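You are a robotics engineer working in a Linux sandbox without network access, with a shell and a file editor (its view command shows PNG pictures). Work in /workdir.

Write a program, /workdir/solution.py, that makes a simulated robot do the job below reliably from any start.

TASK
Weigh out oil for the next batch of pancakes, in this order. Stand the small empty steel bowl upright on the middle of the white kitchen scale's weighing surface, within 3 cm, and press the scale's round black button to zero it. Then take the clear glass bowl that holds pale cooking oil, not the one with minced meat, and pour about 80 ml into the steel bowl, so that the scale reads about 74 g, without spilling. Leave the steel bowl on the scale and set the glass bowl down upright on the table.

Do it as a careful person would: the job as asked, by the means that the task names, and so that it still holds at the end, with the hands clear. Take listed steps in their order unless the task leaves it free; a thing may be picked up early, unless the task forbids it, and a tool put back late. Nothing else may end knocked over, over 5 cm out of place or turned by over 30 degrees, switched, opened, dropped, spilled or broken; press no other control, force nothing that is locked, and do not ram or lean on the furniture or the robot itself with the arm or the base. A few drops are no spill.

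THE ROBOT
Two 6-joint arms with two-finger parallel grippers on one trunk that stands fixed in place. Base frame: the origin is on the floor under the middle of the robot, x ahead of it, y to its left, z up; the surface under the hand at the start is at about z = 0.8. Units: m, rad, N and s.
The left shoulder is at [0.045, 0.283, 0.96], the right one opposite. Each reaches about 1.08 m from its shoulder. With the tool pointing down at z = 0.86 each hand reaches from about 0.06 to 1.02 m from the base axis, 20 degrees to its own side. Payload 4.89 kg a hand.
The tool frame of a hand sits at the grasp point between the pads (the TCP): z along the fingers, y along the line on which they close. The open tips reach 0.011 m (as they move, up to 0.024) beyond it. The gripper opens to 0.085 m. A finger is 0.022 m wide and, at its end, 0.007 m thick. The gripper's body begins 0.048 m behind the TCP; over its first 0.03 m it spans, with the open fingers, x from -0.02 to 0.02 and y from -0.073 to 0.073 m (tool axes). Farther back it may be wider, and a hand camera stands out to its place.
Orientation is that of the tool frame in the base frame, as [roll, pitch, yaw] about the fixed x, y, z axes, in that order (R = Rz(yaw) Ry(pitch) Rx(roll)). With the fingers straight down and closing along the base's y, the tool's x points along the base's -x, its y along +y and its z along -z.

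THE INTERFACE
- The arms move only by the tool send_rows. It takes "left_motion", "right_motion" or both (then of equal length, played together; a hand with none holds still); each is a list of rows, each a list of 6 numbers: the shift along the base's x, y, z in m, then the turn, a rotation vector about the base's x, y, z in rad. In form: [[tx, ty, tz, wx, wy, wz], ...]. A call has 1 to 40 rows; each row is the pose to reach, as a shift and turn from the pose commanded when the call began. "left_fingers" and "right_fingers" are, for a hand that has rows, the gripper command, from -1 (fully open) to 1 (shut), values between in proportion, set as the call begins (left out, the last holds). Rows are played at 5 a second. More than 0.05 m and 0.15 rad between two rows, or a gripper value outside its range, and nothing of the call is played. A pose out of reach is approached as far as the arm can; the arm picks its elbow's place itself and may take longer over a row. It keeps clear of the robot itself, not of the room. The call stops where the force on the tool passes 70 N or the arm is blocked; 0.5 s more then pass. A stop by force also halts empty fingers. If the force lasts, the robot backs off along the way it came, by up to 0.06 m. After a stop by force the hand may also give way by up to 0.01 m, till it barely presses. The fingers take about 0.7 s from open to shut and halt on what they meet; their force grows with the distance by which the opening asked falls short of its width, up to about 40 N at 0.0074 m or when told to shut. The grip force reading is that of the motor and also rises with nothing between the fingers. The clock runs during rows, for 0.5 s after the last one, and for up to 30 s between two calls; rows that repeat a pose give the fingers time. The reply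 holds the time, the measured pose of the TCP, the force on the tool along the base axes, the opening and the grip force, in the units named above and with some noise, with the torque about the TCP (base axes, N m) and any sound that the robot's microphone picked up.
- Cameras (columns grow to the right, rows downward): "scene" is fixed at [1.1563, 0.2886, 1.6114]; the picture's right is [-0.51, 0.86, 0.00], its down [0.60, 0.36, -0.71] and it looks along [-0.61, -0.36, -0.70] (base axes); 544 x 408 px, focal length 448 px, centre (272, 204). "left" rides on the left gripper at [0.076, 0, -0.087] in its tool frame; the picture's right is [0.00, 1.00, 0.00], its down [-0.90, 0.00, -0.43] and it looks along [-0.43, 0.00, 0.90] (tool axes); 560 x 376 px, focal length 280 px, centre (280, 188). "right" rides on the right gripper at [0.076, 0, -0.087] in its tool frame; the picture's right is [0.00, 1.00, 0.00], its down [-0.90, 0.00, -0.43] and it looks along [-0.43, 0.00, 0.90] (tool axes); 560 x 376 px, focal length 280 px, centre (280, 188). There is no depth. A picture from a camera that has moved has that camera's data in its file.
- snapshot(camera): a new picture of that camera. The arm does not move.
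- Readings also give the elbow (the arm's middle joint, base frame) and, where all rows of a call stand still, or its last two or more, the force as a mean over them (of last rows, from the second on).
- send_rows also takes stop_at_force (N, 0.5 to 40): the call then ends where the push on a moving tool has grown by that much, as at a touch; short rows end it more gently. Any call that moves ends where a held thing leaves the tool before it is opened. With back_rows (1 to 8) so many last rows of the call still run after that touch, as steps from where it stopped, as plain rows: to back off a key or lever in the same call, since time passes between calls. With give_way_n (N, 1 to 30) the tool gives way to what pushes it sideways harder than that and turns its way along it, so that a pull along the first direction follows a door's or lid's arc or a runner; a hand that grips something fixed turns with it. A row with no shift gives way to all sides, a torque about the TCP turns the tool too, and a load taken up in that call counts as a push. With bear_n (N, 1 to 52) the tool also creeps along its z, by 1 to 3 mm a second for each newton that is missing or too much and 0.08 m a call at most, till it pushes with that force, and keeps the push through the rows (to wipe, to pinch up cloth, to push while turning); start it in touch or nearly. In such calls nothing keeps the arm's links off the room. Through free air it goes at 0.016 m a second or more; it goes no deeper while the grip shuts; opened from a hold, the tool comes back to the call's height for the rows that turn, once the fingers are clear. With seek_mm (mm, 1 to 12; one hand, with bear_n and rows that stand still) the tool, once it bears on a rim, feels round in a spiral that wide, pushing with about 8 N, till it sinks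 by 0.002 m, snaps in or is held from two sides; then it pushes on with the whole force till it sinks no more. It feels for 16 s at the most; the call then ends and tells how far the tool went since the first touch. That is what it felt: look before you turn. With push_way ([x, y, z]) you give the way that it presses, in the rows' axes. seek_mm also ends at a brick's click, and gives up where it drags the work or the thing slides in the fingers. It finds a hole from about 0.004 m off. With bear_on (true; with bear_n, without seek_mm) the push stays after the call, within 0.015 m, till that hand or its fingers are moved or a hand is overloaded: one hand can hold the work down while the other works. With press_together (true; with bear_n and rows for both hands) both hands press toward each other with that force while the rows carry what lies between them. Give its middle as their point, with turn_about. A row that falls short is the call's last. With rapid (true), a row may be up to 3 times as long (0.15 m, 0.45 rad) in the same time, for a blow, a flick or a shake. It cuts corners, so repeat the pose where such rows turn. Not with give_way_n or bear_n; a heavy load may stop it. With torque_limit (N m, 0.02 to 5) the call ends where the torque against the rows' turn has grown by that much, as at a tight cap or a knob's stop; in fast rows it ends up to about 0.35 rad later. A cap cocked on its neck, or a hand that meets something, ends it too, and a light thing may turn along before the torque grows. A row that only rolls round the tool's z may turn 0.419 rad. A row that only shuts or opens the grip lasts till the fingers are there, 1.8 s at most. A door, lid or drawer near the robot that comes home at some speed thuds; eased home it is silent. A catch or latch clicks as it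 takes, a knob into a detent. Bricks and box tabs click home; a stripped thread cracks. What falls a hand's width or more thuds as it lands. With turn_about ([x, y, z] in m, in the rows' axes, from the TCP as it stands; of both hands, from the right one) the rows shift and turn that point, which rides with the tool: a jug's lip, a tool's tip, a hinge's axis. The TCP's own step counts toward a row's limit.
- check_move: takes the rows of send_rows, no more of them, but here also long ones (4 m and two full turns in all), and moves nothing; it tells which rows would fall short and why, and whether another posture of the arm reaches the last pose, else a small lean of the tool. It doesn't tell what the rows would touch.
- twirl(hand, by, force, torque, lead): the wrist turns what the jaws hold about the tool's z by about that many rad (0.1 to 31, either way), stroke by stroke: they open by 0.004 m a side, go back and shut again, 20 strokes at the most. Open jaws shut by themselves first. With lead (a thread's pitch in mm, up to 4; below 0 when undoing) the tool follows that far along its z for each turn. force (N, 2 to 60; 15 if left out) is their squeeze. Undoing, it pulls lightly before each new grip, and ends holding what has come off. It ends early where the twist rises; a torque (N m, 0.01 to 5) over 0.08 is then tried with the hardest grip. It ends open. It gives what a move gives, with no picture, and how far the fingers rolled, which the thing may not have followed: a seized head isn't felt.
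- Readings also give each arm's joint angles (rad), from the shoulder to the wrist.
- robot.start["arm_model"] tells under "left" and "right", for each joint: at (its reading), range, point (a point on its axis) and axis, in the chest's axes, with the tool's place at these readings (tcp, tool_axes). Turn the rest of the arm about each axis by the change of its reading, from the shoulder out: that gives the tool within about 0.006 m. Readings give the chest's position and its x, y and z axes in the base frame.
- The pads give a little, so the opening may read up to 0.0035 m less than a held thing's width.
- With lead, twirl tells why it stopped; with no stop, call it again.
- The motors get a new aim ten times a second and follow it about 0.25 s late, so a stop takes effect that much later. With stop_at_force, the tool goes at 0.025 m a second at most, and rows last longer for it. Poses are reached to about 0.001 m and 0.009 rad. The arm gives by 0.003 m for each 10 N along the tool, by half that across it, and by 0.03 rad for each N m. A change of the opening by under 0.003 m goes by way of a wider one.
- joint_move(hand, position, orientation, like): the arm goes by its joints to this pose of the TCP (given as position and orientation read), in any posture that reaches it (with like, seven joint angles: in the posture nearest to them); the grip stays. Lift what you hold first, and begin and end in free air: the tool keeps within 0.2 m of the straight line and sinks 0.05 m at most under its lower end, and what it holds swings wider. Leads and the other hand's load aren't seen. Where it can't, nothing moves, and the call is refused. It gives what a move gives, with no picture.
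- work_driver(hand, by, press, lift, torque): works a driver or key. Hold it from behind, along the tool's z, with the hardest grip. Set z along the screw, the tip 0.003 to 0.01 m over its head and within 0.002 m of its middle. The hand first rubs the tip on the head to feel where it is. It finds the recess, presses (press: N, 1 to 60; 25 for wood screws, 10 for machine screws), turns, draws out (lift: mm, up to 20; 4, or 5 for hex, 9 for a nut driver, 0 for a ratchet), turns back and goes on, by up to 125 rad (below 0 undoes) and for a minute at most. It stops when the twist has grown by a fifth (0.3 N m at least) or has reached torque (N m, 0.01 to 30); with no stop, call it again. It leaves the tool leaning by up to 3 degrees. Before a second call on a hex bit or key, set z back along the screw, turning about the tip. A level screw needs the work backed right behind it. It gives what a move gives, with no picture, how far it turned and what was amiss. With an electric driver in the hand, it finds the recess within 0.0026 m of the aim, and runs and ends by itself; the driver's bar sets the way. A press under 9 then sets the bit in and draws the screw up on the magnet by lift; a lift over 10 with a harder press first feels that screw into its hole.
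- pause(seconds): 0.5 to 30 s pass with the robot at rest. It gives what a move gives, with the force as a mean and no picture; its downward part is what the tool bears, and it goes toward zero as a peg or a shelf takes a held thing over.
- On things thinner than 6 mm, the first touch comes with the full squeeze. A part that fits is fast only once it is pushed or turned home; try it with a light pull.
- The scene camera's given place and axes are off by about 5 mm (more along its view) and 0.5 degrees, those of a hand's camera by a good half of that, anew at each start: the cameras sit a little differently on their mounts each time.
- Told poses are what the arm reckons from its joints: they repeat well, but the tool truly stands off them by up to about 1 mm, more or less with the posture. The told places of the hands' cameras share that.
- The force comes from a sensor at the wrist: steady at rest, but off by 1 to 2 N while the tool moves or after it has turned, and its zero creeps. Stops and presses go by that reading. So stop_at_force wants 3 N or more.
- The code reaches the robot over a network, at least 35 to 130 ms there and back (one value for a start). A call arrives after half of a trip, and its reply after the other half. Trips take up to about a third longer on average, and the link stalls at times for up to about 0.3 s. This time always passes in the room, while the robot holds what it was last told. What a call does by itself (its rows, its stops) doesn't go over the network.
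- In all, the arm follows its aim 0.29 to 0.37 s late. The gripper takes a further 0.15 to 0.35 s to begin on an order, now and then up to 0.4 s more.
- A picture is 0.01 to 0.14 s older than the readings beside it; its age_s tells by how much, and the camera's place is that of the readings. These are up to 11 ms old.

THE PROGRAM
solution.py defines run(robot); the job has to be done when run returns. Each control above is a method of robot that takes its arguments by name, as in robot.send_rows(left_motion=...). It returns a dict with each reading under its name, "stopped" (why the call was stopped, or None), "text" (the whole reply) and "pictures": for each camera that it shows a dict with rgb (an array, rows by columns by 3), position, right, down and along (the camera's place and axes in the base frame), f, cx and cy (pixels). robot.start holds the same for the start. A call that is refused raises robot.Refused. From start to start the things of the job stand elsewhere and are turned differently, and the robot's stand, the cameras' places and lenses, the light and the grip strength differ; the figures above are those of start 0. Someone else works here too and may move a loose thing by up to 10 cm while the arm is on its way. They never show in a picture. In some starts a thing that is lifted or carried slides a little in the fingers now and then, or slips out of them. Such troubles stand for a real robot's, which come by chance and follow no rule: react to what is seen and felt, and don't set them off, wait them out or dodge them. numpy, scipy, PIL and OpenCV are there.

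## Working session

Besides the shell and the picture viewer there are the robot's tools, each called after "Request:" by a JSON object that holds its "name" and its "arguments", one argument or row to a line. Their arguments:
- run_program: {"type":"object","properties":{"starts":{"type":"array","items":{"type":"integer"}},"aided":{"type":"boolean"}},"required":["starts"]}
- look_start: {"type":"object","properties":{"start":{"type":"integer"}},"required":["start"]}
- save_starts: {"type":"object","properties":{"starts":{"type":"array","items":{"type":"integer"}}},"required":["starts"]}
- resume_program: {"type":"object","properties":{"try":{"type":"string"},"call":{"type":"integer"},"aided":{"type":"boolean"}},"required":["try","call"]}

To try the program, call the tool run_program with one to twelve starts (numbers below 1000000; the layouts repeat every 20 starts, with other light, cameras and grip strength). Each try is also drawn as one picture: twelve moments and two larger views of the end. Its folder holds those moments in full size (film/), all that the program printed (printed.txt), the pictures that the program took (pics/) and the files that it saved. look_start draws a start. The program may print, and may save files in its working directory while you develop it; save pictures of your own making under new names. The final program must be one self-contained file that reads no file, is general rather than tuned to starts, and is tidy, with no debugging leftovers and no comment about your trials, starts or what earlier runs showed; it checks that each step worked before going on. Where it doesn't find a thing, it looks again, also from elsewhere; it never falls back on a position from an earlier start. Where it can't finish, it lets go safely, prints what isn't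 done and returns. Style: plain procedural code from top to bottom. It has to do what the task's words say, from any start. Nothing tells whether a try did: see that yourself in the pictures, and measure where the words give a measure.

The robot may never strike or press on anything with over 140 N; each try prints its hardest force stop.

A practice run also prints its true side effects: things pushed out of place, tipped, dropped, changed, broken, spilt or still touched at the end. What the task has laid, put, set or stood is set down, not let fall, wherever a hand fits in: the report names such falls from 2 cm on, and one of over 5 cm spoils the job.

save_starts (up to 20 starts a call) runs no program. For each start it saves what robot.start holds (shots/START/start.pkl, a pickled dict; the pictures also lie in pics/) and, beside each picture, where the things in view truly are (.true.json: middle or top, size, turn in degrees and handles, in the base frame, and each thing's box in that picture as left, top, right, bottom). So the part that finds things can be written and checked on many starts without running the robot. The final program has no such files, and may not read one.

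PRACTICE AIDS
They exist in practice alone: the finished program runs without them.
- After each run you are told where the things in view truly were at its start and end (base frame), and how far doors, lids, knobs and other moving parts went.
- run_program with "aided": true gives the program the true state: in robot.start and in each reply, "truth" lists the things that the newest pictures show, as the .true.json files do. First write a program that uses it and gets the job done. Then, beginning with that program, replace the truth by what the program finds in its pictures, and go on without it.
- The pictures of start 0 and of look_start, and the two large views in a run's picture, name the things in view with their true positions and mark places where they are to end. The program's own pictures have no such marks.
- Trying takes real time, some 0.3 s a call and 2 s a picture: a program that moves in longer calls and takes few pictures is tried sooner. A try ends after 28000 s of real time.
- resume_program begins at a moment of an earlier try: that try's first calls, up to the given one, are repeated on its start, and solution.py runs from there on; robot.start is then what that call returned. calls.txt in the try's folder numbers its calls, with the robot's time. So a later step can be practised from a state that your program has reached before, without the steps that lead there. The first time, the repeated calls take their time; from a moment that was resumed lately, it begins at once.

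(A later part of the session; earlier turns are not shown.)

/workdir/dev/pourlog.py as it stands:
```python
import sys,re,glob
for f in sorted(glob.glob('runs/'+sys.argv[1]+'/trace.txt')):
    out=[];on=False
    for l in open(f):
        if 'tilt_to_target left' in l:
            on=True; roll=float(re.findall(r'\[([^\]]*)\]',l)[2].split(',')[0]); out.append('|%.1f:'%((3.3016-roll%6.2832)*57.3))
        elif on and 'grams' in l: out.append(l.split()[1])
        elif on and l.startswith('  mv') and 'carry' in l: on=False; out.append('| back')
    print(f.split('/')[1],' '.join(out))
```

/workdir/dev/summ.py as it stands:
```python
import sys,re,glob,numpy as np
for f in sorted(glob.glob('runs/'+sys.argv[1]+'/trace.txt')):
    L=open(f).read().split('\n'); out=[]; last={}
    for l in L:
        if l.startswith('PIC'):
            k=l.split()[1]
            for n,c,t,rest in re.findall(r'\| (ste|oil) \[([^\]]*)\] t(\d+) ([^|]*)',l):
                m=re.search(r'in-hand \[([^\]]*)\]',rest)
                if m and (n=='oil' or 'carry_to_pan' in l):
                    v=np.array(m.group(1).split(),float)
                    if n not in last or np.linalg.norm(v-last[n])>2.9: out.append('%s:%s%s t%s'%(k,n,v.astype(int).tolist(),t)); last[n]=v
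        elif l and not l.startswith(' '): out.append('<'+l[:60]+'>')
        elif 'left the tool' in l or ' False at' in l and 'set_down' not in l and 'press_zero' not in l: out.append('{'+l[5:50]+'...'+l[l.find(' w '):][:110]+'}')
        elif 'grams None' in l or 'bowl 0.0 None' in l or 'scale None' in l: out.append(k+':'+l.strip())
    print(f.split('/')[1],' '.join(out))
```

Request:
{"name": "run_program", "arguments": {
  "starts": [7,12,21,22,25,27,28,35,36,37,38,39],
  "aided": true
}}

```text
start 7: the program ran to its end; ended at 218 s after 106 calls; force stops 0; side effects: none; picture: runs/011_start7/film.png
truly, at the start (base frame, m): steel bowl middle [0.647, 0.178, 0.83], turned 80.0 degrees; kitchen scale pan top [0.558, 0.0, 0.818], turned -90.0 degrees; kitchen scale tare button middle [0.454, -0.055, 0.819], slid to -0.0 (shut 0.0, open 0.002); oil bowl middle [0.839, 0.079, 0.831], turned -90.0 degrees; front steel table top [0.843, -0.3, 0.8], turned -90.0 degrees; folded pancake middle [0.745, -0.168, 0.827]; egg middle [0.708, 0.338, 0.824], turned -103.0 degrees; kitchen scale middle [0.54, 0.0, 0.809], turned -90.0 degrees; rice bowl middle [0.715, -0.43, 0.827], turned -90.0 degrees; mint leaf middle [0.793, -0.174, 0.834], turned 167.0 degrees; folded pancake middle [0.753, -0.11, 0.825]; mint leaf middle [0.805, -0.208, 0.829], turned -14.0 degrees; herb leaf middle [0.809, -0.212, 0.828], turned -83.0 degrees; egg tray middle [0.705, 0.365, 0.811], turned -90.0 degrees; egg middle [0.708, 0.408, 0.824], turned -103.0 degrees; sauce bowl middle [0.827, -0.3, 0.83], turned -90.0 degrees
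truly, at the end (base frame, m): steel bowl middle [0.554, -0.001, 0.848], turned 77.0 degrees; kitchen scale pan top [0.558, 0.0, 0.818], turned -90.0 degrees; kitchen scale tare button middle [0.454, -0.055, 0.819], slid to -0.0 (shut 0.0, open 0.002); oil bowl middle [0.842, 0.08, 0.831], turned -84.0 degrees; front steel table top [0.843, -0.3, 0.8], turned -90.0 degrees; wooden pestle middle [0.938, 0.166, 0.934], turned -126.0 degrees; turmeric jar lid middle [0.957, 0.024, 0.876], turned -76.0 degrees; wooden mortar middle [0.969, 0.133, 0.855], turned -90.0 degrees; turmeric jar middle [0.957, 0.024, 0.841], turned -76.0 degrees; folded pancake middle [0.854, -0.073, 0.827]; folded pancake middle [0.79, -0.086, 0.824]; pork bowl middle [0.909, 0.302, 0.828], turned -90.0 degrees; salt jar lid middle [1.059, 0.085, 0.876], turned -48.0 degrees; egg middle [0.708, 0.338, 0.824], turned -103.0 degrees; folded pancake middle [0.753, -0.11, 0.825]; salt jar middle [1.059, 0.085, 0.841], turned -48.0 degrees
truly, parts that move: kitchen scale tare button slides from 0 (shut) to 2 (open) mm: -0 at the start, -0 to 1.5 on the way, -0 at the end
Done: the scale reads 74 g.

start 12: the program ran to its end; ended at 205 s after 97 calls; force stops 0; side effects: none; picture: runs/011_start12/film.png
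truly, at the start (base frame, m): steel bowl middle [0.515, 0.382, 0.83], turned 29.0 degrees; kitchen scale pan top [0.558, -0.05, 0.818], turned -90.0 degrees; kitchen scale tare button middle [0.454, -0.105, 0.819], slid to -0.0 (shut 0.0, open 0.002); oil bowl middle [0.839, 0.029, 0.831], turned -90.0 degrees; front steel table top [0.844, -0.35, 0.8], turned -90.0 degrees; kitchen scale middle [0.54, -0.05, 0.809], turned -90.0 degrees; folded pancake middle [0.745, -0.218, 0.827]; folded pancake middle [0.753, -0.16, 0.825]; folded pancake middle [0.79, -0.135, 0.824]; mint leaf middle [0.793, -0.224, 0.834], turned 167.0 degrees; speckled plate middle [0.787, -0.18, 0.813], turned -90.0 degrees; egg middle [0.708, 0.288, 0.824], turned -103.0 degrees; mint leaf middle [0.805, -0.258, 0.829], turned -14.0 degrees; herb leaf middle [0.809, -0.262, 0.828], turned -83.0 degrees; perilla leaf middle [0.83, -0.205, 0.824], turned 37.0 degrees; perilla leaf middle [0.832, -0.236, 0.828], turned -17.0 degrees
truly, at the end (base frame, m): steel bowl middle [0.559, -0.052, 0.848], turned 29.0 degrees; kitchen scale pan top [0.558, -0.05, 0.818], turned -90.0 degrees; kitchen scale tare button middle [0.454, -0.105, 0.819], slid to -0.0 (shut 0.0, open 0.002); oil bowl middle [0.844, 0.031, 0.831], turned -86.0 degrees; front steel table top [0.844, -0.35, 0.8], turned -90.0 degrees; wooden pestle middle [0.938, 0.116, 0.934], turned -126.0 degrees; turmeric jar lid middle [0.957, -0.026, 0.876], turned -76.0 degrees; wooden mortar middle [0.969, 0.083, 0.855], turned -90.0 degrees; turmeric jar middle [0.957, -0.026, 0.841], turned -76.0 degrees; folded pancake middle [0.854, -0.123, 0.827]; folded pancake middle [0.79, -0.135, 0.824]; pork bowl middle [0.909, 0.252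, 0.828], turned -90.0 degrees; salt jar lid middle [1.059, 0.035, 0.876], turned -48.0 degrees; egg middle [0.708, 0.288, 0.824], turned -103.0 degrees; folded pancake middle [0.753, -0.16, 0.825]; salt jar middle [1.059, 0.035, 0.841], turned -48.0 degrees
truly, parts that move: kitchen scale tare button slides from 0 (shut) to 2 (open) mm: -0 at the start, -0 to 1.5 on the way, -0 at the end
Done: the scale reads 74 g.

start 21: the program ran to its end; ended at 239 s after 113 calls; force stops 0; side effects: none; picture: runs/011_start21/film.png
truly, at the start (base frame, m): steel bowl middle [0.449, 0.396, 0.83], turned -54.0 degrees; kitchen scale pan top [0.558, 0.0, 0.818], turned -90.0 degrees; kitchen scale tare button middle [0.454, -0.055, 0.819], slid to -0.0 (shut 0.0, open 0.002); oil bowl middle [0.741, 0.185, 0.831], turned -171.0 degrees; front steel table top [0.843, -0.3, 0.8], turned -90.0 degrees; egg middle [0.708, 0.338, 0.824], turned -103.0 degrees; egg middle [0.708, 0.408, 0.824], turned -103.0 degrees; kitchen scale middle [0.54, 0.0, 0.809], turned -90.0 degrees; egg tray middle [0.705, 0.365, 0.811], turned -90.0 degrees; folded pancake middle [0.745, -0.168, 0.827]; folded pancake middle [0.753, -0.11, 0.825]; mint leaf middle [0.793, -0.174, 0.834], turned 167.0 degrees; folded pancake middle [0.79, -0.086, 0.824]; mint leaf middle [0.805, -0.208, 0.829], turned -14.0 degrees; speckled plate middle [0.787, -0.13, 0.813], turned -90.0 degrees; herb leaf middle [0.809, -0.212, 0.828], turned -83.0 degrees
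truly, at the end (base frame, m): steel bowl middle [0.56, -0.001, 0.848], turned -53.0 degrees; kitchen scale pan top [0.558, 0.0, 0.818], turned -90.0 degrees; kitchen scale tare button middle [0.454, -0.055, 0.819], slid to -0.0 (shut 0.0, open 0.002); oil bowl middle [0.744, 0.181, 0.831], turned -171.0 degrees; front steel table top [0.843, -0.3, 0.8], turned -90.0 degrees; egg middle [0.708, 0.338, 0.824], turned -103.0 degrees; egg tray middle [0.705, 0.365, 0.811], turned -90.0 degrees; wooden pestle middle [0.938, 0.166, 0.934], turned -126.0 degrees; egg middle [0.708, 0.408, 0.824], turned -103.0 degrees; pork bowl middle [0.909, 0.302, 0.828], turned -90.0 degrees; wooden mortar middle [0.969, 0.133, 0.855], turned -90.0 degrees; kitchen scale middle [0.54, 0.0, 0.809], turned -90.0 degrees; turmeric jar lid middle [0.957, 0.024, 0.876], turned -76.0 degrees; folded pancake middle [0.745, -0.168, 0.827]; folded pancake middle [0.753, -0.11, 0.825]; folded pancake middle [0.79, -0.086, 0.824]
truly, parts that move: kitchen scale tare button slides from 0 (shut) to 2 (open) mm: -0 at the start, -0 to 1.5 on the way, -0 at the end
Done: the scale reads 76 g.

start 22: the program ran to its end; ended at 200 s after 99 calls; force stops 0; side effects: none; picture: runs/011_start22/film.png
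truly, at the start (base frame, m): steel bowl middle [0.436, 0.323, 0.83], turned -93.0 degrees; kitchen scale pan top [0.508, 0.05, 0.818], turned -90.0 degrees; kitchen scale tare button middle [0.404, -0.005, 0.819], slid to -0.0 (shut 0.0, open 0.002); oil bowl middle [0.79, 0.129, 0.831], turned -90.0 degrees; front steel table top [0.793, -0.25, 0.8], turned -90.0 degrees; folded pancake middle [0.695, -0.118, 0.827]; folded pancake middle [0.703, -0.06, 0.825]; mint leaf middle [0.743, -0.124, 0.834], turned 167.0 degrees; mint leaf middle [0.755, -0.158, 0.829], turned -14.0 degrees; herb leaf middle [0.759, -0.162, 0.828], turned -83.0 degrees; speckled plate middle [0.737, -0.08, 0.813], turned -90.0 degrees; rice bowl middle [0.665, -0.38, 0.827], turned -90.0 degrees; kitchen scale middle [0.49, 0.05, 0.809], turned -90.0 degrees; herb leaf middle [0.781, -0.164, 0.829], turned -49.0 degrees; perilla leaf middle [0.782, -0.136, 0.828], turned -17.0 degrees; folded pancake middle [0.74, -0.036, 0.824]
truly, at the end (base frame, m): steel bowl middle [0.509, 0.051, 0.848], turned -93.0 degrees; kitchen scale pan top [0.508, 0.05, 0.818], turned -90.0 degrees; kitchen scale tare button middle [0.404, -0.005, 0.819], slid to -0.0 (shut 0.0, open 0.002); oil bowl middle [0.793, 0.126, 0.831], turned -90.0 degrees; front steel table top [0.793, -0.25, 0.8], turned -90.0 degrees; wooden pestle middle [0.888, 0.216, 0.934], turned -126.0 degrees; turmeric jar lid middle [0.907, 0.074, 0.876], turned -76.0 degrees; wooden mortar middle [0.919, 0.183, 0.855], turned -90.0 degrees; turmeric jar middle [0.907, 0.074, 0.841], turned -76.0 degrees; folded pancake middle [0.804, -0.023, 0.827]; folded pancake middle [0.74, -0.036, 0.824]; pork bowl middle [0.859, 0.352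, 0.828], turned -90.0 degrees; salt jar lid middle [1.009, 0.135, 0.876], turned -48.0 degrees; folded pancake middle [0.703, -0.06, 0.825]; egg middle [0.658, 0.388, 0.824], turned -103.0 degrees; speckled plate middle [0.737, -0.08, 0.813], turned -90.0 degrees
truly, parts that move: kitchen scale tare button slides from 0 (shut) to 2 (open) mm: -0 at the start, -0 to 1.5 on the way, -0 at the end
Done: the scale reads 74 g.

start 25: the program ran to its end; ended at 225 s after 105 calls; force stops 0; side effects: none; picture: runs/011_start25/film.png
truly, at the start (base frame, m): steel bowl middle [0.353, 0.463, 0.83], turned 32.0 degrees; kitchen scale pan top [0.458, 0.0, 0.818], turned -90.0 degrees; oil bowl middle [0.739, 0.079, 0.831], turned -90.0 degrees; front steel table top [0.744, -0.3, 0.8], turned -90.0 degrees; folded pancake middle [0.653, -0.11, 0.825]; folded pancake middle [0.645, -0.168, 0.827]; folded pancake middle [0.69, -0.085, 0.824]; mint leaf middle [0.693, -0.174, 0.834], turned 167.0 degrees; speckled plate middle [0.687, -0.13, 0.813], turned -90.0 degrees; kitchen scale middle [0.44, 0.0, 0.809], turned -90.0 degrees; egg middle [0.608, 0.338, 0.824], turned -103.0 degrees; mint leaf middle [0.705, -0.208, 0.829], turned -14.0 degrees; egg middle [0.608, 0.408, 0.824], turned -103.0 degrees; perilla leaf middle [0.73, -0.155, 0.824], turned 37.0 degrees; folded pancake middle [0.754, -0.073, 0.827]; perilla leaf middle [0.732, -0.186, 0.828], turned -17.0 degrees
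truly, at the end (base frame, m): steel bowl middle [0.459, 0.001, 0.848], turned 30.0 degrees; kitchen scale pan top [0.458, 0.0, 0.818], turned -90.0 degrees; kitchen scale tare button middle [0.354, -0.055, 0.819], slid to -0.0 (shut 0.0, open 0.002); oil bowl middle [0.742, 0.079, 0.831], turned -89.0 degrees; wooden pestle middle [0.838, 0.166, 0.934], turned -126.0 degrees; turmeric jar lid middle [0.857, 0.024, 0.876], turned -76.0 degrees; wooden mortar middle [0.869, 0.133, 0.855], turned -90.0 degrees; turmeric jar middle [0.857, 0.024, 0.841], turned -76.0 degrees; folded pancake middle [0.754, -0.073, 0.827]; folded pancake middle [0.69, -0.085, 0.824]; pork bowl middle [0.809, 0.302, 0.828], turned -90.0 degrees; salt jar lid middle [0.959, 0.085, 0.876], turned -48.0 degrees; egg middle [0.608, 0.338, 0.824], turned -103.0 degrees; folded pancake middle [0.653, -0.11, 0.825]; salt jar middle [0.959, 0.085, 0.841], turned -48.0 degrees; speckled plate middle [0.687, -0.13, 0.813], turned -90.0 degrees
truly, parts that move: kitchen scale tare button slides from 0 (shut) to 2 (open) mm: -0 at the start, -0 to 1.6 on the way, -0 at the end
Done: the scale reads 75 g.

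start 27: the program ran to its end; ended at 225 s after 109 calls; force stops 0; side effects: none; picture: runs/011_start27/film.png
truly, at the start (base frame, m): steel bowl middle [0.647, 0.178, 0.83], turned 80.0 degrees; kitchen scale pan top [0.558, 0.0, 0.818], turned -90.0 degrees; kitchen scale tare button middle [0.454, -0.055, 0.819], slid to -0.0 (shut 0.0, open 0.002); oil bowl middle [0.839, 0.079, 0.831], turned -90.0 degrees; front steel table top [0.843, -0.3, 0.8], turned -90.0 degrees; egg middle [0.708, 0.338, 0.824], turned -103.0 degrees; egg middle [0.708, 0.408, 0.824], turned -103.0 degrees; egg tray middle [0.705, 0.365, 0.811], turned -90.0 degrees; folded pancake middle [0.745, -0.168, 0.827]; kitchen scale middle [0.54, 0.0, 0.809], turned -90.0 degrees; rice bowl middle [0.715, -0.43, 0.827], turned -90.0 degrees; folded pancake middle [0.753, -0.11, 0.825]; mint leaf middle [0.793, -0.174, 0.834], turned 167.0 degrees; mint leaf middle [0.805, -0.208, 0.829], turned -14.0 degrees; herb leaf middle [0.809, -0.212, 0.828], turned -83.0 degrees
truly, at the end (base frame, m): steel bowl middle [0.557, 0.004, 0.848], turned 78.0 degrees; kitchen scale pan top [0.558, 0.0, 0.818], turned -90.0 degrees; kitchen scale tare button middle [0.454, -0.055, 0.819], slid to -0.0 (shut 0.0, open 0.002); oil bowl middle [0.842, 0.082, 0.831], turned -85.0 degrees; front steel table top [0.843, -0.3, 0.8], turned -90.0 degrees; wooden pestle middle [0.938, 0.166, 0.934], turned -126.0 degrees; turmeric jar lid middle [0.957, 0.024, 0.876], turned -76.0 degrees; wooden mortar middle [0.969, 0.133, 0.855], turned -90.0 degrees; turmeric jar middle [0.957, 0.024, 0.841], turned -76.0 degrees; folded pancake middle [0.854, -0.073, 0.827]; folded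 pancake middle [0.79, -0.086, 0.824]; pork bowl middle [0.909, 0.302, 0.828], turned -90.0 degrees; salt jar lid middle [1.059, 0.085, 0.876], turned -48.0 degrees; egg middle [0.708, 0.338, 0.824], turned -103.0 degrees; folded pancake middle [0.753, -0.11, 0.825]; salt jar middle [1.059, 0.085, 0.841], turned -48.0 degrees
truly, parts that move: kitchen scale tare button slides from 0 (shut) to 2 (open) mm: -0 at the start, -0 to 1.6 on the way, -0 at the end
Done: the scale reads 75 g.

start 28: the program ran to its end; ended at 217 s after 101 calls; force stops 0; side effects: none; picture: runs/011_start28/film.png
truly, at the start (base frame, m): steel bowl middle [0.365, 0.515, 0.83], turned -70.0 degrees; kitchen scale pan top [0.458, 0.05, 0.818], turned -90.0 degrees; oil bowl middle [0.74, 0.129, 0.831], turned -90.0 degrees; folded pancake middle [0.653, -0.06, 0.825]; folded pancake middle [0.645, -0.118, 0.827]; folded pancake middle [0.69, -0.036, 0.824]; mint leaf middle [0.693, -0.124, 0.834], turned 167.0 degrees; speckled plate middle [0.687, -0.08, 0.813], turned -90.0 degrees; mint leaf middle [0.705, -0.158, 0.829], turned -14.0 degrees; kitchen scale middle [0.44, 0.05, 0.809], turned -90.0 degrees; perilla leaf middle [0.73, -0.105, 0.824], turned 37.0 degrees; herb leaf middle [0.709, -0.162, 0.828], turned -83.0 degrees; perilla leaf middle [0.732, -0.136, 0.828], turned -17.0 degrees; folded pancake middle [0.754, -0.023, 0.827]; herb leaf middle [0.731, -0.164, 0.829], turned -49.0 degrees; herb leaf middle [0.75, -0.121, 0.826], turned -28.0 degrees
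truly, at the end (base frame, m): steel bowl middle [0.457, 0.051, 0.848], turned -70.0 degrees; kitchen scale pan top [0.458, 0.05, 0.818], turned -90.0 degrees; kitchen scale tare button middle [0.354, -0.005, 0.819], slid to -0.0 (shut 0.0, open 0.002); oil bowl middle [0.742, 0.129, 0.831], turned -88.0 degrees; wooden pestle middle [0.838, 0.216, 0.934], turned -126.0 degrees; turmeric jar lid middle [0.857, 0.074, 0.876], turned -76.0 degrees; wooden mortar middle [0.869, 0.183, 0.855], turned -90.0 degrees; turmeric jar middle [0.857, 0.074, 0.841], turned -76.0 degrees; folded pancake middle [0.754, -0.023, 0.827]; folded pancake middle [0.69, -0.036, 0.824]; pork bowl middle [0.809, 0.352, 0.828], turned -90.0 degrees; salt jar lid middle [0.959, 0.135, 0.876], turned -48.0 degrees; egg middle [0.608, 0.388, 0.824], turned -103.0 degrees; folded pancake middle [0.653, -0.06, 0.825]; salt jar middle [0.959, 0.135, 0.841], turned -48.0 degrees; speckled plate middle [0.687, -0.08, 0.813], turned -90.0 degrees
truly, parts that move: kitchen scale tare button slides from 0 (shut) to 2 (open) mm: -0 at the start, -0 to 1.6 on the way, -0 at the end
Done: the scale reads 75 g.

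start 35: the program ran to its end; ended at 210 s after 99 calls; force stops 0; side effects: none; picture: runs/011_start35/film.png
truly, at the start (base frame, m): steel bowl middle [0.433, 0.346, 0.83], turned -82.0 degrees; kitchen scale pan top [0.508, 0.0, 0.818], turned -90.0 degrees; oil bowl middle [0.789, 0.079, 0.831], turned -90.0 degrees; front steel table top [0.794, -0.3, 0.8], turned -90.0 degrees; egg middle [0.658, 0.338, 0.824], turned -103.0 degrees; egg middle [0.658, 0.408, 0.824], turned -103.0 degrees; egg tray middle [0.655, 0.365, 0.811], turned -90.0 degrees; kitchen scale middle [0.49, 0.0, 0.809], turned -90.0 degrees; folded pancake middle [0.703, -0.11, 0.825]; folded pancake middle [0.695, -0.168, 0.827]; folded pancake middle [0.74, -0.085, 0.824]; mint leaf middle [0.743, -0.174, 0.834], turned 167.0 degrees; wooden pestle middle [0.888, 0.166, 0.934], turned -126.0 degrees; speckled plate middle [0.737, -0.13, 0.813], turned -90.0 degrees; mint leaf middle [0.755, -0.208, 0.829], turned -14.0 degrees; pork bowl middle [0.859, 0.302, 0.828], turned -90.0 degrees
truly, at the end (base frame, m): steel bowl middle [0.512, 0.001, 0.848], turned -80.0 degrees; kitchen scale pan top [0.508, 0.0, 0.818], turned -90.0 degrees; kitchen scale tare button middle [0.404, -0.055, 0.819], slid to -0.0 (shut 0.0, open 0.002); oil bowl middle [0.793, 0.082, 0.831], turned -84.0 degrees; front steel table top [0.794, -0.3, 0.8], turned -90.0 degrees; wooden pestle middle [0.888, 0.166, 0.934], turned -126.0 degrees; turmeric jar lid middle [0.907, 0.024, 0.876], turned -76.0 degrees; wooden mortar middle [0.919, 0.133, 0.855], turned -90.0 degrees; turmeric jar middle [0.907, 0.024, 0.841], turned -76.0 degrees; folded pancake middle [0.804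, -0.073, 0.827]; folded pancake middle [0.74, -0.085, 0.824]; pork bowl middle [0.859, 0.302, 0.828], turned -90.0 degrees; salt jar lid middle [1.009, 0.085, 0.876], turned -48.0 degrees; egg middle [0.658, 0.338, 0.824], turned -103.0 degrees; folded pancake middle [0.703, -0.11, 0.825]; salt jar middle [1.009, 0.085, 0.841], turned -48.0 degrees
truly, parts that move: kitchen scale tare button slides from 0 (shut) to 2 (open) mm: -0 at the start, -0 to 1.5 on the way, -0 at the end
Done: the scale reads 75 g.

start 36: the program ran to its end; ended at 221 s after 107 calls; force stops 0; side effects: none; picture: runs/011_start36/film.png
truly, at the start (base frame, m): steel bowl middle [0.462, 0.184, 0.83], turned 175.0 degrees; kitchen scale pan top [0.508, 0.0, 0.818], turned -90.0 degrees; kitchen scale tare button middle [0.404, -0.055, 0.819], slid to -0.0 (shut 0.0, open 0.002); oil bowl middle [0.637, 0.182, 0.831], turned -13.0 degrees; front steel table top [0.793, -0.3, 0.8], turned -90.0 degrees; folded pancake middle [0.695, -0.168, 0.827]; folded pancake middle [0.703, -0.11, 0.825]; egg middle [0.658, 0.338, 0.824], turned -103.0 degrees; mint leaf middle [0.743, -0.174, 0.834], turned 167.0 degrees; kitchen scale middle [0.49, 0.0, 0.809], turned -90.0 degrees; mint leaf middle [0.755, -0.208, 0.829], turned -14.0 degrees; herb leaf middle [0.759, -0.212, 0.828], turned -83.0 degrees; folded pancake middle [0.74, -0.086, 0.824]; speckled plate middle [0.737, -0.13, 0.813], turned -90.0 degrees; egg tray middle [0.655, 0.365, 0.811], turned -90.0 degrees; egg middle [0.658, 0.408, 0.824], turned -103.0 degrees
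truly, at the end (base frame, m): steel bowl middle [0.508, 0.0, 0.848], turned 174.0 degrees; kitchen scale pan top [0.508, 0.0, 0.818], turned -90.0 degrees; kitchen scale tare button middle [0.404, -0.055, 0.819], slid to -0.0 (shut 0.0, open 0.002); oil bowl middle [0.64, 0.18, 0.831], turned -12.0 degrees; front steel table top [0.793, -0.3, 0.8], turned -90.0 degrees; egg middle [0.658, 0.338, 0.824], turned -103.0 degrees; egg tray middle [0.655, 0.365, 0.811], turned -90.0 degrees; egg middle [0.658, 0.408, 0.824], turned -103.0 degrees; wooden pestle middle [0.888, 0.166, 0.934], turned -126.0 degrees; kitchen scale middle [0.49, 0.0, 0.809], turned -90.0 degrees; pork bowl middle [0.859, 0.302, 0.828], turned -90.0 degrees; folded pancake middle [0.695, -0.168, 0.827]; wooden mortar middle [0.919, 0.133, 0.855], turned -90.0 degrees; folded pancake middle [0.703, -0.11, 0.825]; folded pancake middle [0.74, -0.086, 0.824]; turmeric jar lid middle [0.907, 0.024, 0.876], turned -76.0 degrees
truly, parts that move: kitchen scale tare button slides from 0 (shut) to 2 (open) mm: -0 at the start, -0 to 1.5 on the way, -0 at the end
Done: the scale reads 74 g.

start 37: the program ran to its end; ended at 204 s after 99 calls; force stops 0; side effects: none; picture: runs/011_start37/film.png
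truly, at the start (base frame, m): steel bowl middle [0.405, 0.273, 0.83], turned -134.0 degrees; kitchen scale pan top [0.508, 0.05, 0.818], turned -90.0 degrees; kitchen scale tare button middle [0.404, -0.005, 0.819], slid to -0.0 (shut 0.0, open 0.002); oil bowl middle [0.718, 0.185, 0.831], turned 87.0 degrees; front steel table top [0.794, -0.25, 0.8], turned -90.0 degrees; egg middle [0.658, 0.388, 0.824], turned -103.0 degrees; egg tray middle [0.655, 0.415, 0.811], turned -90.0 degrees; egg middle [0.658, 0.458, 0.824], turned -103.0 degrees; kitchen scale middle [0.49, 0.05, 0.809], turned -90.0 degrees; folded pancake middle [0.695, -0.118, 0.827]; folded pancake middle [0.703, -0.06, 0.825]
truly, at the end (base frame, m): steel bowl middle [0.508, 0.053, 0.848], turned -133.0 degrees; kitchen scale pan top [0.508, 0.05, 0.818], turned -90.0 degrees; kitchen scale tare button middle [0.404, -0.005, 0.819], slid to -0.0 (shut 0.0, open 0.002); oil bowl middle [0.72, 0.185, 0.831], turned 86.0 degrees; front steel table top [0.794, -0.25, 0.8], turned -90.0 degrees; wooden pestle middle [0.888, 0.216, 0.934], turned -126.0 degrees; egg middle [0.658, 0.388, 0.824], turned -103.0 degrees; egg tray middle [0.655, 0.415, 0.811], turned -90.0 degrees; wooden mortar middle [0.919, 0.183, 0.855], turned -90.0 degrees; pork bowl middle [0.859, 0.352, 0.828], turned -90.0 degrees; egg middle [0.658, 0.458, 0.824], turned -103.0 degrees; turmeric jar lid middle [0.907, 0.074, 0.876], turned -76.0 degrees; kitchen scale middle [0.49, 0.05, 0.809], turned -90.0 degrees; folded pancake middle [0.74, -0.035, 0.824]; turmeric jar middle [0.907, 0.074, 0.841], turned -76.0 degrees; folded pancake middle [0.804, -0.023, 0.827]
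truly, parts that move: kitchen scale tare button slides from 0 (shut) to 2 (open) mm: -0 at the start, -0 to 1.5 on the way, -0 at the end
Done: the scale reads 74 g.

start 38: the program ran to its end; ended at 220 s after 104 calls; force stops 0; side effects: none; picture: runs/011_start38/film.png
truly, at the start (base frame, m): steel bowl middle [0.507, 0.3, 0.83], turned 19.0 degrees; kitchen scale pan top [0.508, 0.0, 0.818], turned -90.0 degrees; kitchen scale tare button middle [0.404, -0.055, 0.819], slid to -0.0 (shut 0.0, open 0.002); oil bowl middle [0.789, 0.079, 0.831], turned -90.0 degrees; front steel table top [0.793, -0.3, 0.8], turned -90.0 degrees; egg middle [0.658, 0.338, 0.824], turned -103.0 degrees; folded pancake middle [0.695, -0.168, 0.827]; egg middle [0.658, 0.408, 0.824], turned -103.0 degrees; egg tray middle [0.655, 0.365, 0.811], turned -90.0 degrees; folded pancake middle [0.703, -0.11, 0.825]; mint leaf middle [0.743, -0.174, 0.834], turned 167.0 degrees; mint leaf middle [0.755, -0.208, 0.829], turned -14.0 degrees; herb leaf middle [0.759, -0.212, 0.828], turned -83.0 degrees; kitchen scale middle [0.49, 0.0, 0.809], turned -90.0 degrees; speckled plate middle [0.737, -0.13, 0.813], turned -90.0 degrees; folded pancake middle [0.74, -0.086, 0.824]
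truly, at the end (base frame, m): steel bowl middle [0.51, 0.001, 0.848], turned 21.0 degrees; kitchen scale pan top [0.508, 0.0, 0.818], turned -90.0 degrees; kitchen scale tare button middle [0.404, -0.055, 0.819], slid to -0.0 (shut 0.0, open 0.002); oil bowl middle [0.794, 0.08, 0.831], turned -84.0 degrees; front steel table top [0.793, -0.3, 0.8], turned -90.0 degrees; wooden pestle middle [0.888, 0.166, 0.934], turned -126.0 degrees; turmeric jar lid middle [0.907, 0.024, 0.876], turned -76.0 degrees; wooden mortar middle [0.919, 0.133, 0.855], turned -90.0 degrees; turmeric jar middle [0.907, 0.024, 0.841], turned -76.0 degrees; folded pancake middle [0.804, -0.073, 0.827]; folded pancake middle [0.74, -0.086, 0.824]; pork bowl middle [0.859, 0.302, 0.828], turned -90.0 degrees; salt jar lid middle [1.009, 0.085, 0.876], turned -48.0 degrees; egg middle [0.658, 0.338, 0.824], turned -103.0 degrees; folded pancake middle [0.703, -0.11, 0.825]; salt jar middle [1.009, 0.085, 0.841], turned -48.0 degrees
truly, parts that move: kitchen scale tare button slides from 0 (shut) to 2 (open) mm: -0 at the start, -0 to 1.6 on the way, -0 at the end
Done: the scale reads 74 g.

start 39: the program ran to its end; ended at 208 s after 99 calls; force stops 0; side effects: none; picture: runs/011_start39/film.png
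truly, at the start (base frame, m): steel bowl middle [0.524, 0.275, 0.83], turned 165.0 degrees; kitchen scale pan top [0.508, 0.0, 0.818], turned -90.0 degrees; kitchen scale tare button middle [0.404, -0.055, 0.819], slid to -0.0 (shut 0.0, open 0.002); oil bowl middle [0.705, 0.126, 0.831], turned 91.0 degrees; front steel table top [0.793, -0.3, 0.8], turned -90.0 degrees; egg middle [0.658, 0.338, 0.824], turned -103.0 degrees; egg tray middle [0.655, 0.365, 0.811], turned -90.0 degrees; egg middle [0.658, 0.408, 0.824], turned -103.0 degrees; folded pancake middle [0.695, -0.168, 0.827]; folded pancake middle [0.703, -0.11, 0.825]; kitchen scale middle [0.49, 0.0, 0.809], turned -90.0 degrees; mint leaf middle [0.743, -0.174, 0.834], turned 167.0 degrees; mint leaf middle [0.755, -0.208, 0.829], turned -14.0 degrees; herb leaf middle [0.759, -0.212, 0.828], turned -83.0 degrees; folded pancake middle [0.74, -0.086, 0.824]; speckled plate middle [0.737, -0.13, 0.813], turned -90.0 degrees
truly, at the end (base frame, m): steel bowl middle [0.506, 0.0, 0.848], turned 165.0 degrees; kitchen scale pan top [0.508, 0.0, 0.818], turned -90.0 degrees; kitchen scale tare button middle [0.404, -0.055, 0.819], slid to -0.0 (shut 0.0, open 0.002); oil bowl middle [0.707, 0.126, 0.831], turned 92.0 degrees; front steel table top [0.793, -0.3, 0.8], turned -90.0 degrees; wooden pestle middle [0.888, 0.166, 0.934], turned -126.0 degrees; egg middle [0.658, 0.338, 0.824], turned -103.0 degrees; egg tray middle [0.655, 0.365, 0.811], turned -90.0 degrees; egg middle [0.658, 0.408, 0.824], turned -103.0 degrees; wooden mortar middle [0.919, 0.133, 0.855], turned -90.0 degrees; pork bowl middle [0.859, 0.302, 0.828], turned -90.0 degrees; turmeric jar lid middle [0.907, 0.024, 0.876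], turned -76.0 degrees; kitchen scale middle [0.49, 0.0, 0.809], turned -90.0 degrees; folded pancake middle [0.74, -0.086, 0.824]; folded pancake middle [0.804, -0.073, 0.827]; folded pancake middle [0.703, -0.11, 0.825]
truly, parts that move: kitchen scale tare button slides from 0 (shut) to 2 (open) mm: -0 at the start, -0 to 1.5 on the way, -0 at the end
Done: the scale reads 74 g.
```

```bash
cd /workdir; ls runs | tail -13 | tr '\n' ' '; echo; python dev/summ.py '011_*'; python dev/pourlog.py '011_*' | sed 's/|2[0-9.]*: 0 //g'
```

```text
010_start9 011_start12 011_start21 011_start22 011_start25 011_start27 011_start28 011_start35 011_start36 011_start37 011_start38 011_start39 011_start7 
011_start12 5:ste[2, -52, 35] t0 17:oil[-4, -63, 34] t0 <Done: the scale reads 74 g.>
011_start21 5:ste[-3, -50, 36] t0 17:oil[-1, -62, 33] t1 <Done: the scale reads 76 g.>
011_start22 5:ste[1, -51, 35] t1 17:oil[-1, -62, 34] t0 <Done: the scale reads 74 g.>
011_start25 5:ste[1, -51, 35] t1 17:oil[-2, -62, 33] t0 <Done: the scale reads 75 g.>
011_start27 5:ste[2, -50, 36] t1 17:oil[-3, -61, 35] t0 <Done: the scale reads 75 g.>
011_start28 5:ste[1, -50, 35] t1 17:oil[-3, -62, 35] t0 <Done: the scale reads 75 g.>
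011_start35 5:ste[-2, -51, 35] t0 17:oil[-3, -61, 34] t0 <Done: the scale reads 75 g.>
011_start36 5:ste[-1, -51, 36] t0 17:oil[-2, -62, 35] t0 <Done: the scale reads 74 g.>
011_start37 5:ste[-2, -50, 36] t0 17:oil[-1, -62, 34] t0 <Done: the scale reads 74 g.>
011_start38 5:ste[-1, -51, 35] t1 17:oil[-3, -62, 40] t2 <Done: the scale reads 74 g.>
011_start39 5:ste[0, -51, 35] t0 17:oil[-2, -63, 34] t0 <Done: the scale reads 74 g.>
011_start7 5:ste[0, -50, 35] t1 11:scale None 17:oil[-3, -62, 34] t0 <Done: the scale reads 74 g.>
011_start12 |31.3: 0 |33.9: 9 |36.3: 26 |38.7: 46 48 47 |40.8: 62 62 |41.5: 67 70 70 |41.7: 70 |41.9: 72 73 | back
011_start21 |31.4: 0 |34.1: 7 |36.4: 25 |39.0: 47 50 53 51 |40.8: 59 61 61 |41.5: 66 68 68 |41.9: 69 69 |42.2: 69 |42.6: 70 70 |42.8: 70 |43.2: 72 72 |43.4: 75 | back
011_start22 |31.7: 0 |34.0: 6 |36.6: 27 |39.1: 47 50 51 51 |40.8: 60 62 62 |41.3: 65 68 70 71 73 | back
011_start25 |31.8: 0 |34.1: 11 |36.6: 27 |39.2: 48 50 48 |41.1: 63 66 66 |41.5: 67 67 |42.0: 69 70 70 |42.1: 70 |42.6: 71 71 |42.8: 74 | back
011_start27 |31.4: 0 |33.7: 3 |36.2: 21 |38.7: 43 45 46 45 |40.9: 58 61 63 63 |41.6: 65 65 |42.5: 68 70 70 |42.5: 70 |42.9: 71 71 |43.1: 74 | back
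011_start28 |31.4: 0 |33.8: 5 |36.3: 26 |38.9: 45 49 51 50 |40.5: 58 60 61 61 |41.3: 64 64 |42.1: 68 68 |42.6: 74 | back
011_start35 |31.3: 0 |34.0: 7 |36.5: 30 |38.9: 47 50 52 50 |40.8: 60 64 65 65 |41.2: 66 66 |41.9: 71 74 | back
011_start36 |31.5: 0 |34.2: 8 |36.7: 30 |39.4: 49 55 58 59 61 59 |40.0: 62 62 |40.9: 64 67 69 71 71 |41.3: 72 72 |41.5: 74 | back
011_start37 |31.1: 0 |34.1: 8 |36.6: 27 |38.9: 45 49 51 50 |40.8: 60 64 64 |41.2: 65 65 |42.1: 69 71 73 | back
011_start38 |31.4: 0 |34.1: 6 |36.5: 24 |39.1: 44 47 48 47 |40.8: 58 62 62 |41.7: 66 68 68 |42.2: 70 70 |42.6: 72 74 | back
011_start39 |31.4: 0 |33.8: 0 |36.5: 24 |38.8: 44 46 44 |40.9: 60 63 63 |41.9: 66 66 |42.4: 68 69 69 |42.6: 73 | back
011_start7 |31.4: 0 |34.1: 9 |36.6: 24 |39.1: 46 47 47 |41.1: 59 62 63 63 |42.0: 66 68 68 |42.1: 68 |42.5: 70 70 |42.9: 72 74 | back
```

```bash
cd /workdir; cat src/b_act.py
```

```text
# Moving and looking

def pose(rig, hand):
    state = rig["state"]
    return np.array(state[hand + "_position"]), Rotation.from_euler("xyz", state[hand + "_orientation"]).as_matrix()


def move(rig, hand, place, axes, opening=None, stride=0.045, rest=2, touch=None, start=None):
    """Move straight to a pose, stride metres a row, and stay for rest rows. Tells whether it got there.

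    With touch, the move ends at a push of that force. start is the pose last commanded, for steps
    that are finer than the measured pose can tell.
    """
    here, facing = start or pose(rig, hand)
    way = np.r_[place - here, Rotation.from_matrix(axes @ facing.T).as_rotvec()]
    length = max(np.linalg.norm(way[:3]), np.linalg.norm(way[3:]) / 3)
    count = int(np.clip(np.ceil(length / stride), 1, 40 - rest))
    call = {hand + "_motion": [(way * min(row / count, 1)).tolist() for row in range(1, count + rest + 1)]}
    if opening is not None:
        call[hand + "_fingers"] = 1 - 2 * opening / WIDE_OPEN
    if touch:
        call["stop_at_force"] = touch
    rig["state"] = rig["robot"].send_rows(**call)
    return not rig["state"]["stopped"] and np.linalg.norm(pose(rig, hand)[0] - place) < 0.01


def set_fingers(rig, hand, opening):
    move(rig, hand, *pose(rig, hand), opening=opening, rest=6)


def holding(rig):
    return rig["state"]["left_gripper_width"] > 0.0012


def aim(rig, hand, eye, target):
    """Put a hand's camera at eye, with target in the part of its picture that the open fingers leave free."""
    along = np.subtract(target, eye) / np.linalg.norm(np.subtract(target, eye))
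    down = np.cross(along, LEFT) / np.linalg.norm(np.cross(along, LEFT))
    axes = np.c_[np.cross(down, along), down, along] @ turn(AHEAD, -0.25) @ CAMERA_AXES.T
    place = eye - axes @ CAMERA_AT
    if np.linalg.norm(place - pose(rig, hand)[0]) > 0.01:
        move(rig, hand, place, axes, opening=WIDE_OPEN, rest=5)


def aim_at_scale(rig, hand, offset):
    scale = rig["scale"]
    aim(rig, hand, scale["pan"] + offset, (scale["pan"] + scale["panel"]) / 2 + 0.02 * UP)


def picture(rig, hand):
    pic = dict(rig["robot"].snapshot(camera=hand)["pictures"][hand], opening=rig["state"][hand + "_gripper_width"])
    for key in ("position", "right", "down", "along"):
        pic[key] = np.array(pic[key], float)
    pic["position"] += pose(rig, hand)[1] @ rig["camera_shift"][hand]
    return pic


def look_at_scale(rig, hand):
    """From where the hand is: the rim of the steel bowl on or by the scale and the grams shown, each or None."""
    pic = picture(rig, hand)
    scale = find_scale(pic, rig["scale"])
    rig["scale"] = scale or rig["scale"]
    _, rim = find_bowl(pic, STEEL, rig["scale"]["pan"], 0.12, rig["scale"])
    return rim, read_display(pic, scale) if scale else None


def centred(rig, rim):
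    return rim is not None and gap(rim, rig["scale"]["pan"]) < CENTRED


def check_scale(rig):
    """Whether the steel bowl stands on the middle of the pan, and the grams shown or None."""
    for _ in rig["watches"]:
        aim_at_scale(rig, "right", rig["watches"][0])
        rim, grams = look_at_scale(rig, "right")
        if rim is not None and (grams is not None or not centred(rig, rim)):
            break
        rig["watches"] = rig["watches"][1:] + rig["watches"][:1]
    return centred(rig, rim), grams


def search_scale(rig):
    for eye, target in OVERVIEWS:
        aim(rig, "left", eye, target)
        scale = find_scale(picture(rig, "left"))
        if scale:
            return scale
    raise RuntimeError("the scale was not found")


def search_bowl(rig, bowl, first_view):
    """Look over the table from one place after another till the bowl shows clearly. Gives its rim's middle."""
    best, found = 0, None
    for view in range(first_view, first_view + len(OVERVIEWS)):
        aim(rig, "left", *OVERVIEWS[view % len(OVERVIEWS)])
        pic = picture(rig, "left")
        score, rim = find_bowl(pic, bowl, *middle_of_view(pic), rig["scale"])
        if score > best:
            best, found = score, rim
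        if best > CLEAR_FIND:
            break
    if found is None:
        raise RuntimeError(f"the {bowl['name']} was not found standing upright")
    return found


# Handling a bowl

def rim_pose(bowl, rim, bearing):
    """The pose that pinches the bowl's wall on the side that bearing points to."""
    side = turn(UP, bearing) @ AHEAD
    axes = turn(UP, bearing - np.pi / 2) @ turn(AHEAD, -bowl["lean"]) @ FINGERS_DOWN
    return rim + bowl["radius"] * side - PINCH_DEPTH * UP, axes


def hover_over(rig, bowl, rim, bearing):
    """Follow the bowl from above till it is seen where it was expected. Gives its rim's middle, or None."""
    for _ in range(3):
        place, axes = rim_pose(bowl, rim, bearing)
        move(rig, "left", place + HOVER * UP, axes, opening=ROUND_RIM, rest=4)
        score, seen = find_bowl(picture(rig, "left"), bowl, rim, 0.13, rig["scale"])
        if score < CLEAR_FIND:
            break
        if gap(seen, rim) < 0.02:
            return seen
        rim = seen
    return None


def withdraw(rig):
    """Let go of what the left hand holds, draw it back along its fingers and raise it."""
    if rig["grasp"] and holding(rig):
        set_fingers(rig, "left", ROUND_RIM)
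    rig["grasp"] = None
    place, axes = pose(rig, "left")
    move(rig, "left", place - 0.05 * axes[:, 2], axes, stride=0.025, rest=0)
    move(rig, "left", np.r_[place[:2], max(place[2] + 0.05, PAN_Z + 0.04 + HOVER)], axes)


def pinch(rig, bowl, rim, bearing, wary):
    """Go down round the rim while the bowl stays put, grip it and lift it a little. Tells whether it is held.

    The fingers hide much of the bowl on the way. If wary, losing sight of it counts as its having moved.
    """
    place, axes = rim_pose(bowl, rim, bearing)
    for back, touch in ((0.05, None), (0, 5)):
        if not move(rig, "left", place - back * axes[:, 2], axes, stride=0.03, touch=touch):
            return False
        _, seen = find_bowl(picture(rig, "left"), bowl, rim, 0.12, rig["scale"])
        if (wary and back > 0) if seen is None else gap(seen, rim) > 0.008:
            return False
    set_fingers(rig, "left", SHUT)
    rig["grasp"] = dict(rim=rim, place=place, axes=axes, bearing=bearing)
    if not holding(rig) or rig["state"]["left_gripper_width"] > 0.012:
        return False
    move(rig, "left", place + 0.012 * UP, axes, stride=0.005)
    return holding(rig)


def pick_up(rig, bowl, rim=None):
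    """Find the bowl, or start from where its rim was just seen, and take it in the left hand."""
    first_view = 0 if bowl is STEEL else 1
    for attempt in range(8):
        bearing = np.radians(bowl["bearings"][attempt // 2 % len(bowl["bearings"])])
        if rim is None:
            rim = search_bowl(rig, bowl, first_view + attempt)
        rim = hover_over(rig, bowl, rim, bearing)
        if rim is None:
            continue
        if pinch(rig, bowl, rim, bearing, wary=attempt % 2 == 0):
            return rig["grasp"]
        print(f"The {bowl['name']} is not in the hand; looking again.")
        withdraw(rig)
    raise RuntimeError(f"the {bowl['name']} could not be picked up")


def carry(rig, poses, stride):
    """Carry what is held through poses. Tells whether it got there, still in the hand."""
    return all(holding(rig) and move(rig, "left", *goal, stride=stride, rest=1) for goal in poses) and holding(rig)


def set_down(rig, place, axes):
    """Lower what is held till it stands, and let go. It stands near place, or higher if it slid in the fingers."""
    for _ in range(3):
        if not holding(rig):
            break
        before = pose(rig, "left")[0][2]
        move(rig, "left", place - 0.025 * UP, axes, stride=0.003, rest=0, touch=4)
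        after = pose(rig, "left")[0][2]
        if after < place[2] + 0.004 or before - after < 0.002:
            break
    withdraw(rig)


def put_back(rig):
    """Set what is held down where it was taken from, and raise the hand."""
    if rig["grasp"]:
        place, axes = rig["grasp"]["place"], rig["grasp"]["axes"]
        above = place + 0.03 * UP
        carry(rig, [(np.r_[place[:2], max(pose(rig, "left")[0][2], above[2])], axes), (above, axes)], 0.015)
        set_down(rig, place, axes)


# The steps of the job

def carry_to_pan(rig, grasp):
    """Carry the steel bowl low along the front of the table to the pan. Gives the place to set it down, or None."""
    to_hand = grasp["place"] - grasp["rim"]
    height = PAN_Z + STEEL["height"] + 0.025
    x, y, _ = grasp["rim"]
    way = [(x, y), (min(x, rig["scale"]["pan"][0]), y)]
    for _ in range(3):
        pan = rig["scale"]["pan"]
        if not carry(rig, [(np.r_[point, height] + to_hand, grasp["axes"]) for point in way + [pan[:2]]], 0.02):
            break
        rig["scale"] = find_scale(picture(rig, "right"), rig["scale"]) or rig["scale"]
        if gap(rig["scale"]["pan"], pan) < 0.008:
            return pan + STEEL["height"] * UP + to_hand
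        way = []
    return None


def stand_on_scale(rig):
    """Stand the steel bowl on the middle of the pan."""
    aim_at_scale(rig, "right", RIGHT_CLEAR)
    rim = None
    for _ in range(5):
        grasp = pick_up(rig, STEEL, rim)
        place = carry_to_pan(rig, grasp)
        if place is None:
            put_back(rig)
        else:
            set_down(rig, place, grasp["axes"])
        aim_at_scale(rig, "left", LEFT_WATCH)
        rim, _ = look_at_scale(rig, "left")
        if centred(rig, rim):
            return
        print("The steel bowl is not on the middle of the pan; taking it again.")
    raise RuntimeError("the steel bowl would not stay on the middle of the pan")


def press_zero(rig):
    """Press the button, coming in low from the side while the left camera checks that nothing has moved."""
    aim_at_scale(rig, "left", LEFT_WATCH)
    button = rig["scale"]["button"]
    away = (button - rig["scale"]["pan"]) * [1, 1, 0] / gap(button, rig["scale"]["pan"])
    axes = turn(UP, np.arctan2(-away[1], -away[0])) @ FINGERS_DOWN
    touching = button + TIPS_BEYOND_TCP * UP
    pressed = False
    for out, up, touch in ((0.07, 0.11, None), (0.07, 0.012, None), (0.035, 0.012, 4), (0, 0.012, 4)):
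        arrived = move(rig, "right", touching + out * away + up * UP, axes, opening=SHUT, stride=0.03, touch=touch)
        rim, _ = look_at_scale(rig, "left")
        if not arrived or not centred(rig, rim) or gap(rig["scale"]["button"], button) > 0.008:
            break
    else:
        move(rig, "right", touching - 0.008 * UP, axes, stride=0.003, rest=1, touch=5)
        pressed = bool(rig["state"]["stopped"])
    move(rig, "right", np.r_[pose(rig, "right")[0][:2], touching[2] + 0.12], axes, stride=0.03, rest=0)
    return pressed


def pouring_pose(grasp, steel_rim, tilt):
    """The pose that holds the glass bowl's lip over the steel bowl, tilted to the right by so many degrees."""
    lip = grasp["rim"] - (GLASS["radius"] + 0.002) * turn(UP, grasp["bearing"]) @ AHEAD
    turning = turn(AHEAD, np.radians(tilt)) @ turn(UP, np.pi / 2 - grasp["bearing"])
    height = np.interp(tilt, (0, 30, 50), (0.082, 0.062, 0.045))
    return steel_rim + 0.01 * LEFT + height * UP + turning @ (grasp["place"] - lip), turning @ grasp["axes"]


def has_slid(rig, grasp):
    """Whether the level glass bowl, by its rim and its oil, hangs lower in the fingers than it was gripped."""
    pic = picture(rig, "left")
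    place, axes = pose(rig, "left")
    gripped = place + axes @ grasp["axes"].T @ (grasp["rim"] - grasp["place"])

    def fit(drop):
        rim, *pools = [find_circles(pic, radius, gripped + drop * axes[:, 2] - depth * UP, 0.004, 0.001, 1)[0][0]
                       for radius, depth in ((GLASS["radius"], 0), *POOLS)]
        return rim + max(pools)

    return max(np.arange(-0.006, 0.025, 0.003), key=fit) > 0.007


def tilt_to_target(rig, grasp, steel_rim, first_tilt):
    """Tilt the glass bowl in ever smaller steps till the scale shows the target or something is amiss.

    The oil runs on for a while after each step, so near the target the reading has to settle first.
    Gives the tilt reached and the last reading.
    """
    tilt = last = 0
    while holding(rig) and tilt < LAST_TILT:
        in_place, grams = check_scale(rig)
        if grams is None or not in_place or gap(rig["scale"]["pan"], steel_rim) > 0.01:
            break
        if grams >= TARGET_GRAMS - 1:
            return tilt, grams
        if grams > max(last, TARGET_GRAMS / 2):
            rig["state"] = rig["robot"].pause(seconds=3)
        else:
            start = pouring_pose(grasp, steel_rim, tilt)
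            tilt += np.clip(0.07 * (TARGET_GRAMS - grams), 0.25, 2.5) if tilt else first_tilt
            move(rig, "left", *pouring_pose(grasp, steel_rim, tilt), stride=0.01, rest=18, start=start)
        last = max(last, grams)
    return tilt, last


def pour(rig, first_tilt, wary):
    """Take the glass bowl, pour from it and stand it where it was. Gives the tilt reached.

    If wary, a bowl that has slid in the fingers on the way is put back unpoured, to be gripped anew.
    """
    grasp = pick_up(rig, GLASS)
    steel_rim = rig["scale"]["pan"] + STEEL["height"] * UP
    tilt = 0
    arrived = carry(rig, [(grasp["place"] + 0.1 * UP, grasp["axes"]), pouring_pose(grasp, steel_rim, 0)], 0.015)
    if arrived and wary and has_slid(rig, grasp):
        print("The oil bowl has slid in the fingers; putting it back for a new grip.")
    elif arrived:
        tilt, grams = tilt_to_target(rig, grasp, steel_rim, first_tilt)
        carry(rig, [pouring_pose(grasp, steel_rim, back) for back in (30, 15, 0) if back < tilt], 0.015)
        if grams >= TARGET_GRAMS - 1:
            rig["undone"] = STEPS[3:]
    if not holding(rig):
        print("The oil bowl has left the hand; looking for it.")
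    put_back(rig)
    if hover_over(rig, GLASS, grasp["rim"], grasp["bearing"]) is None:
        search_bowl(rig, GLASS, 1)
    if tilt >= LAST_TILT:
        raise RuntimeError("too little oil reached the steel bowl")
    return tilt


def weigh_out(rig):
    """Look at the scale and do the first step that does not hold, till all of them hold. Gives the grams shown."""
    rig["scale"] = search_scale(rig)
    stand_on_scale(rig)
    zeroed, tilt = False, 0
    for attempt in range(12):
        in_place, grams = check_scale(rig)
        poured = tilt > 0
        if not in_place:
            print("The steel bowl is not on the middle of the pan; taking it again.")
            rig["undone"] = STEPS
            stand_on_scale(rig)
            zeroed = poured
        elif not poured and not (zeroed and grams == 0):
            rig["undone"] = STEPS[1:]
            zeroed = press_zero(rig)
        elif grams is None:
            raise RuntimeError("the display could not be read")
        elif grams < TARGET_GRAMS - 3:
            rig["undone"] = STEPS[2:]
            tilt = max(tilt, pour(rig, max(FIRST_TILT, tilt - 4), wary=attempt < 5))
        else:
            return grams
    raise RuntimeError("a step failed again and again")


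def run(robot):
    start = robot.start
    shifts = {hand: camera_shift(start["pictures"][hand], start[hand + "_gripper_width"]) for hand in ("left", "right")}
    rig = dict(robot=robot, state=start, camera_shift=shifts, scale=None, grasp=None, watches=RIGHT_WATCHES, undone=STEPS)
    try:
        grams = weigh_out(rig)
        if grams > 1.1 * TARGET_GRAMS:
            print(f"Not done as asked: the scale reads {grams} g, not about {TARGET_GRAMS} g.")
        else:
            print(f"Done: the scale reads {grams} g.")
    except (RuntimeError, robot.Refused) as reason:
        put_back(rig)
        print(f"Stopped because {reason}. Not done: {'; '.join(rig['undone'])}.")
    if rig["scale"]:
        aim_at_scale(rig, "right", RIGHT_CLEAR)
```

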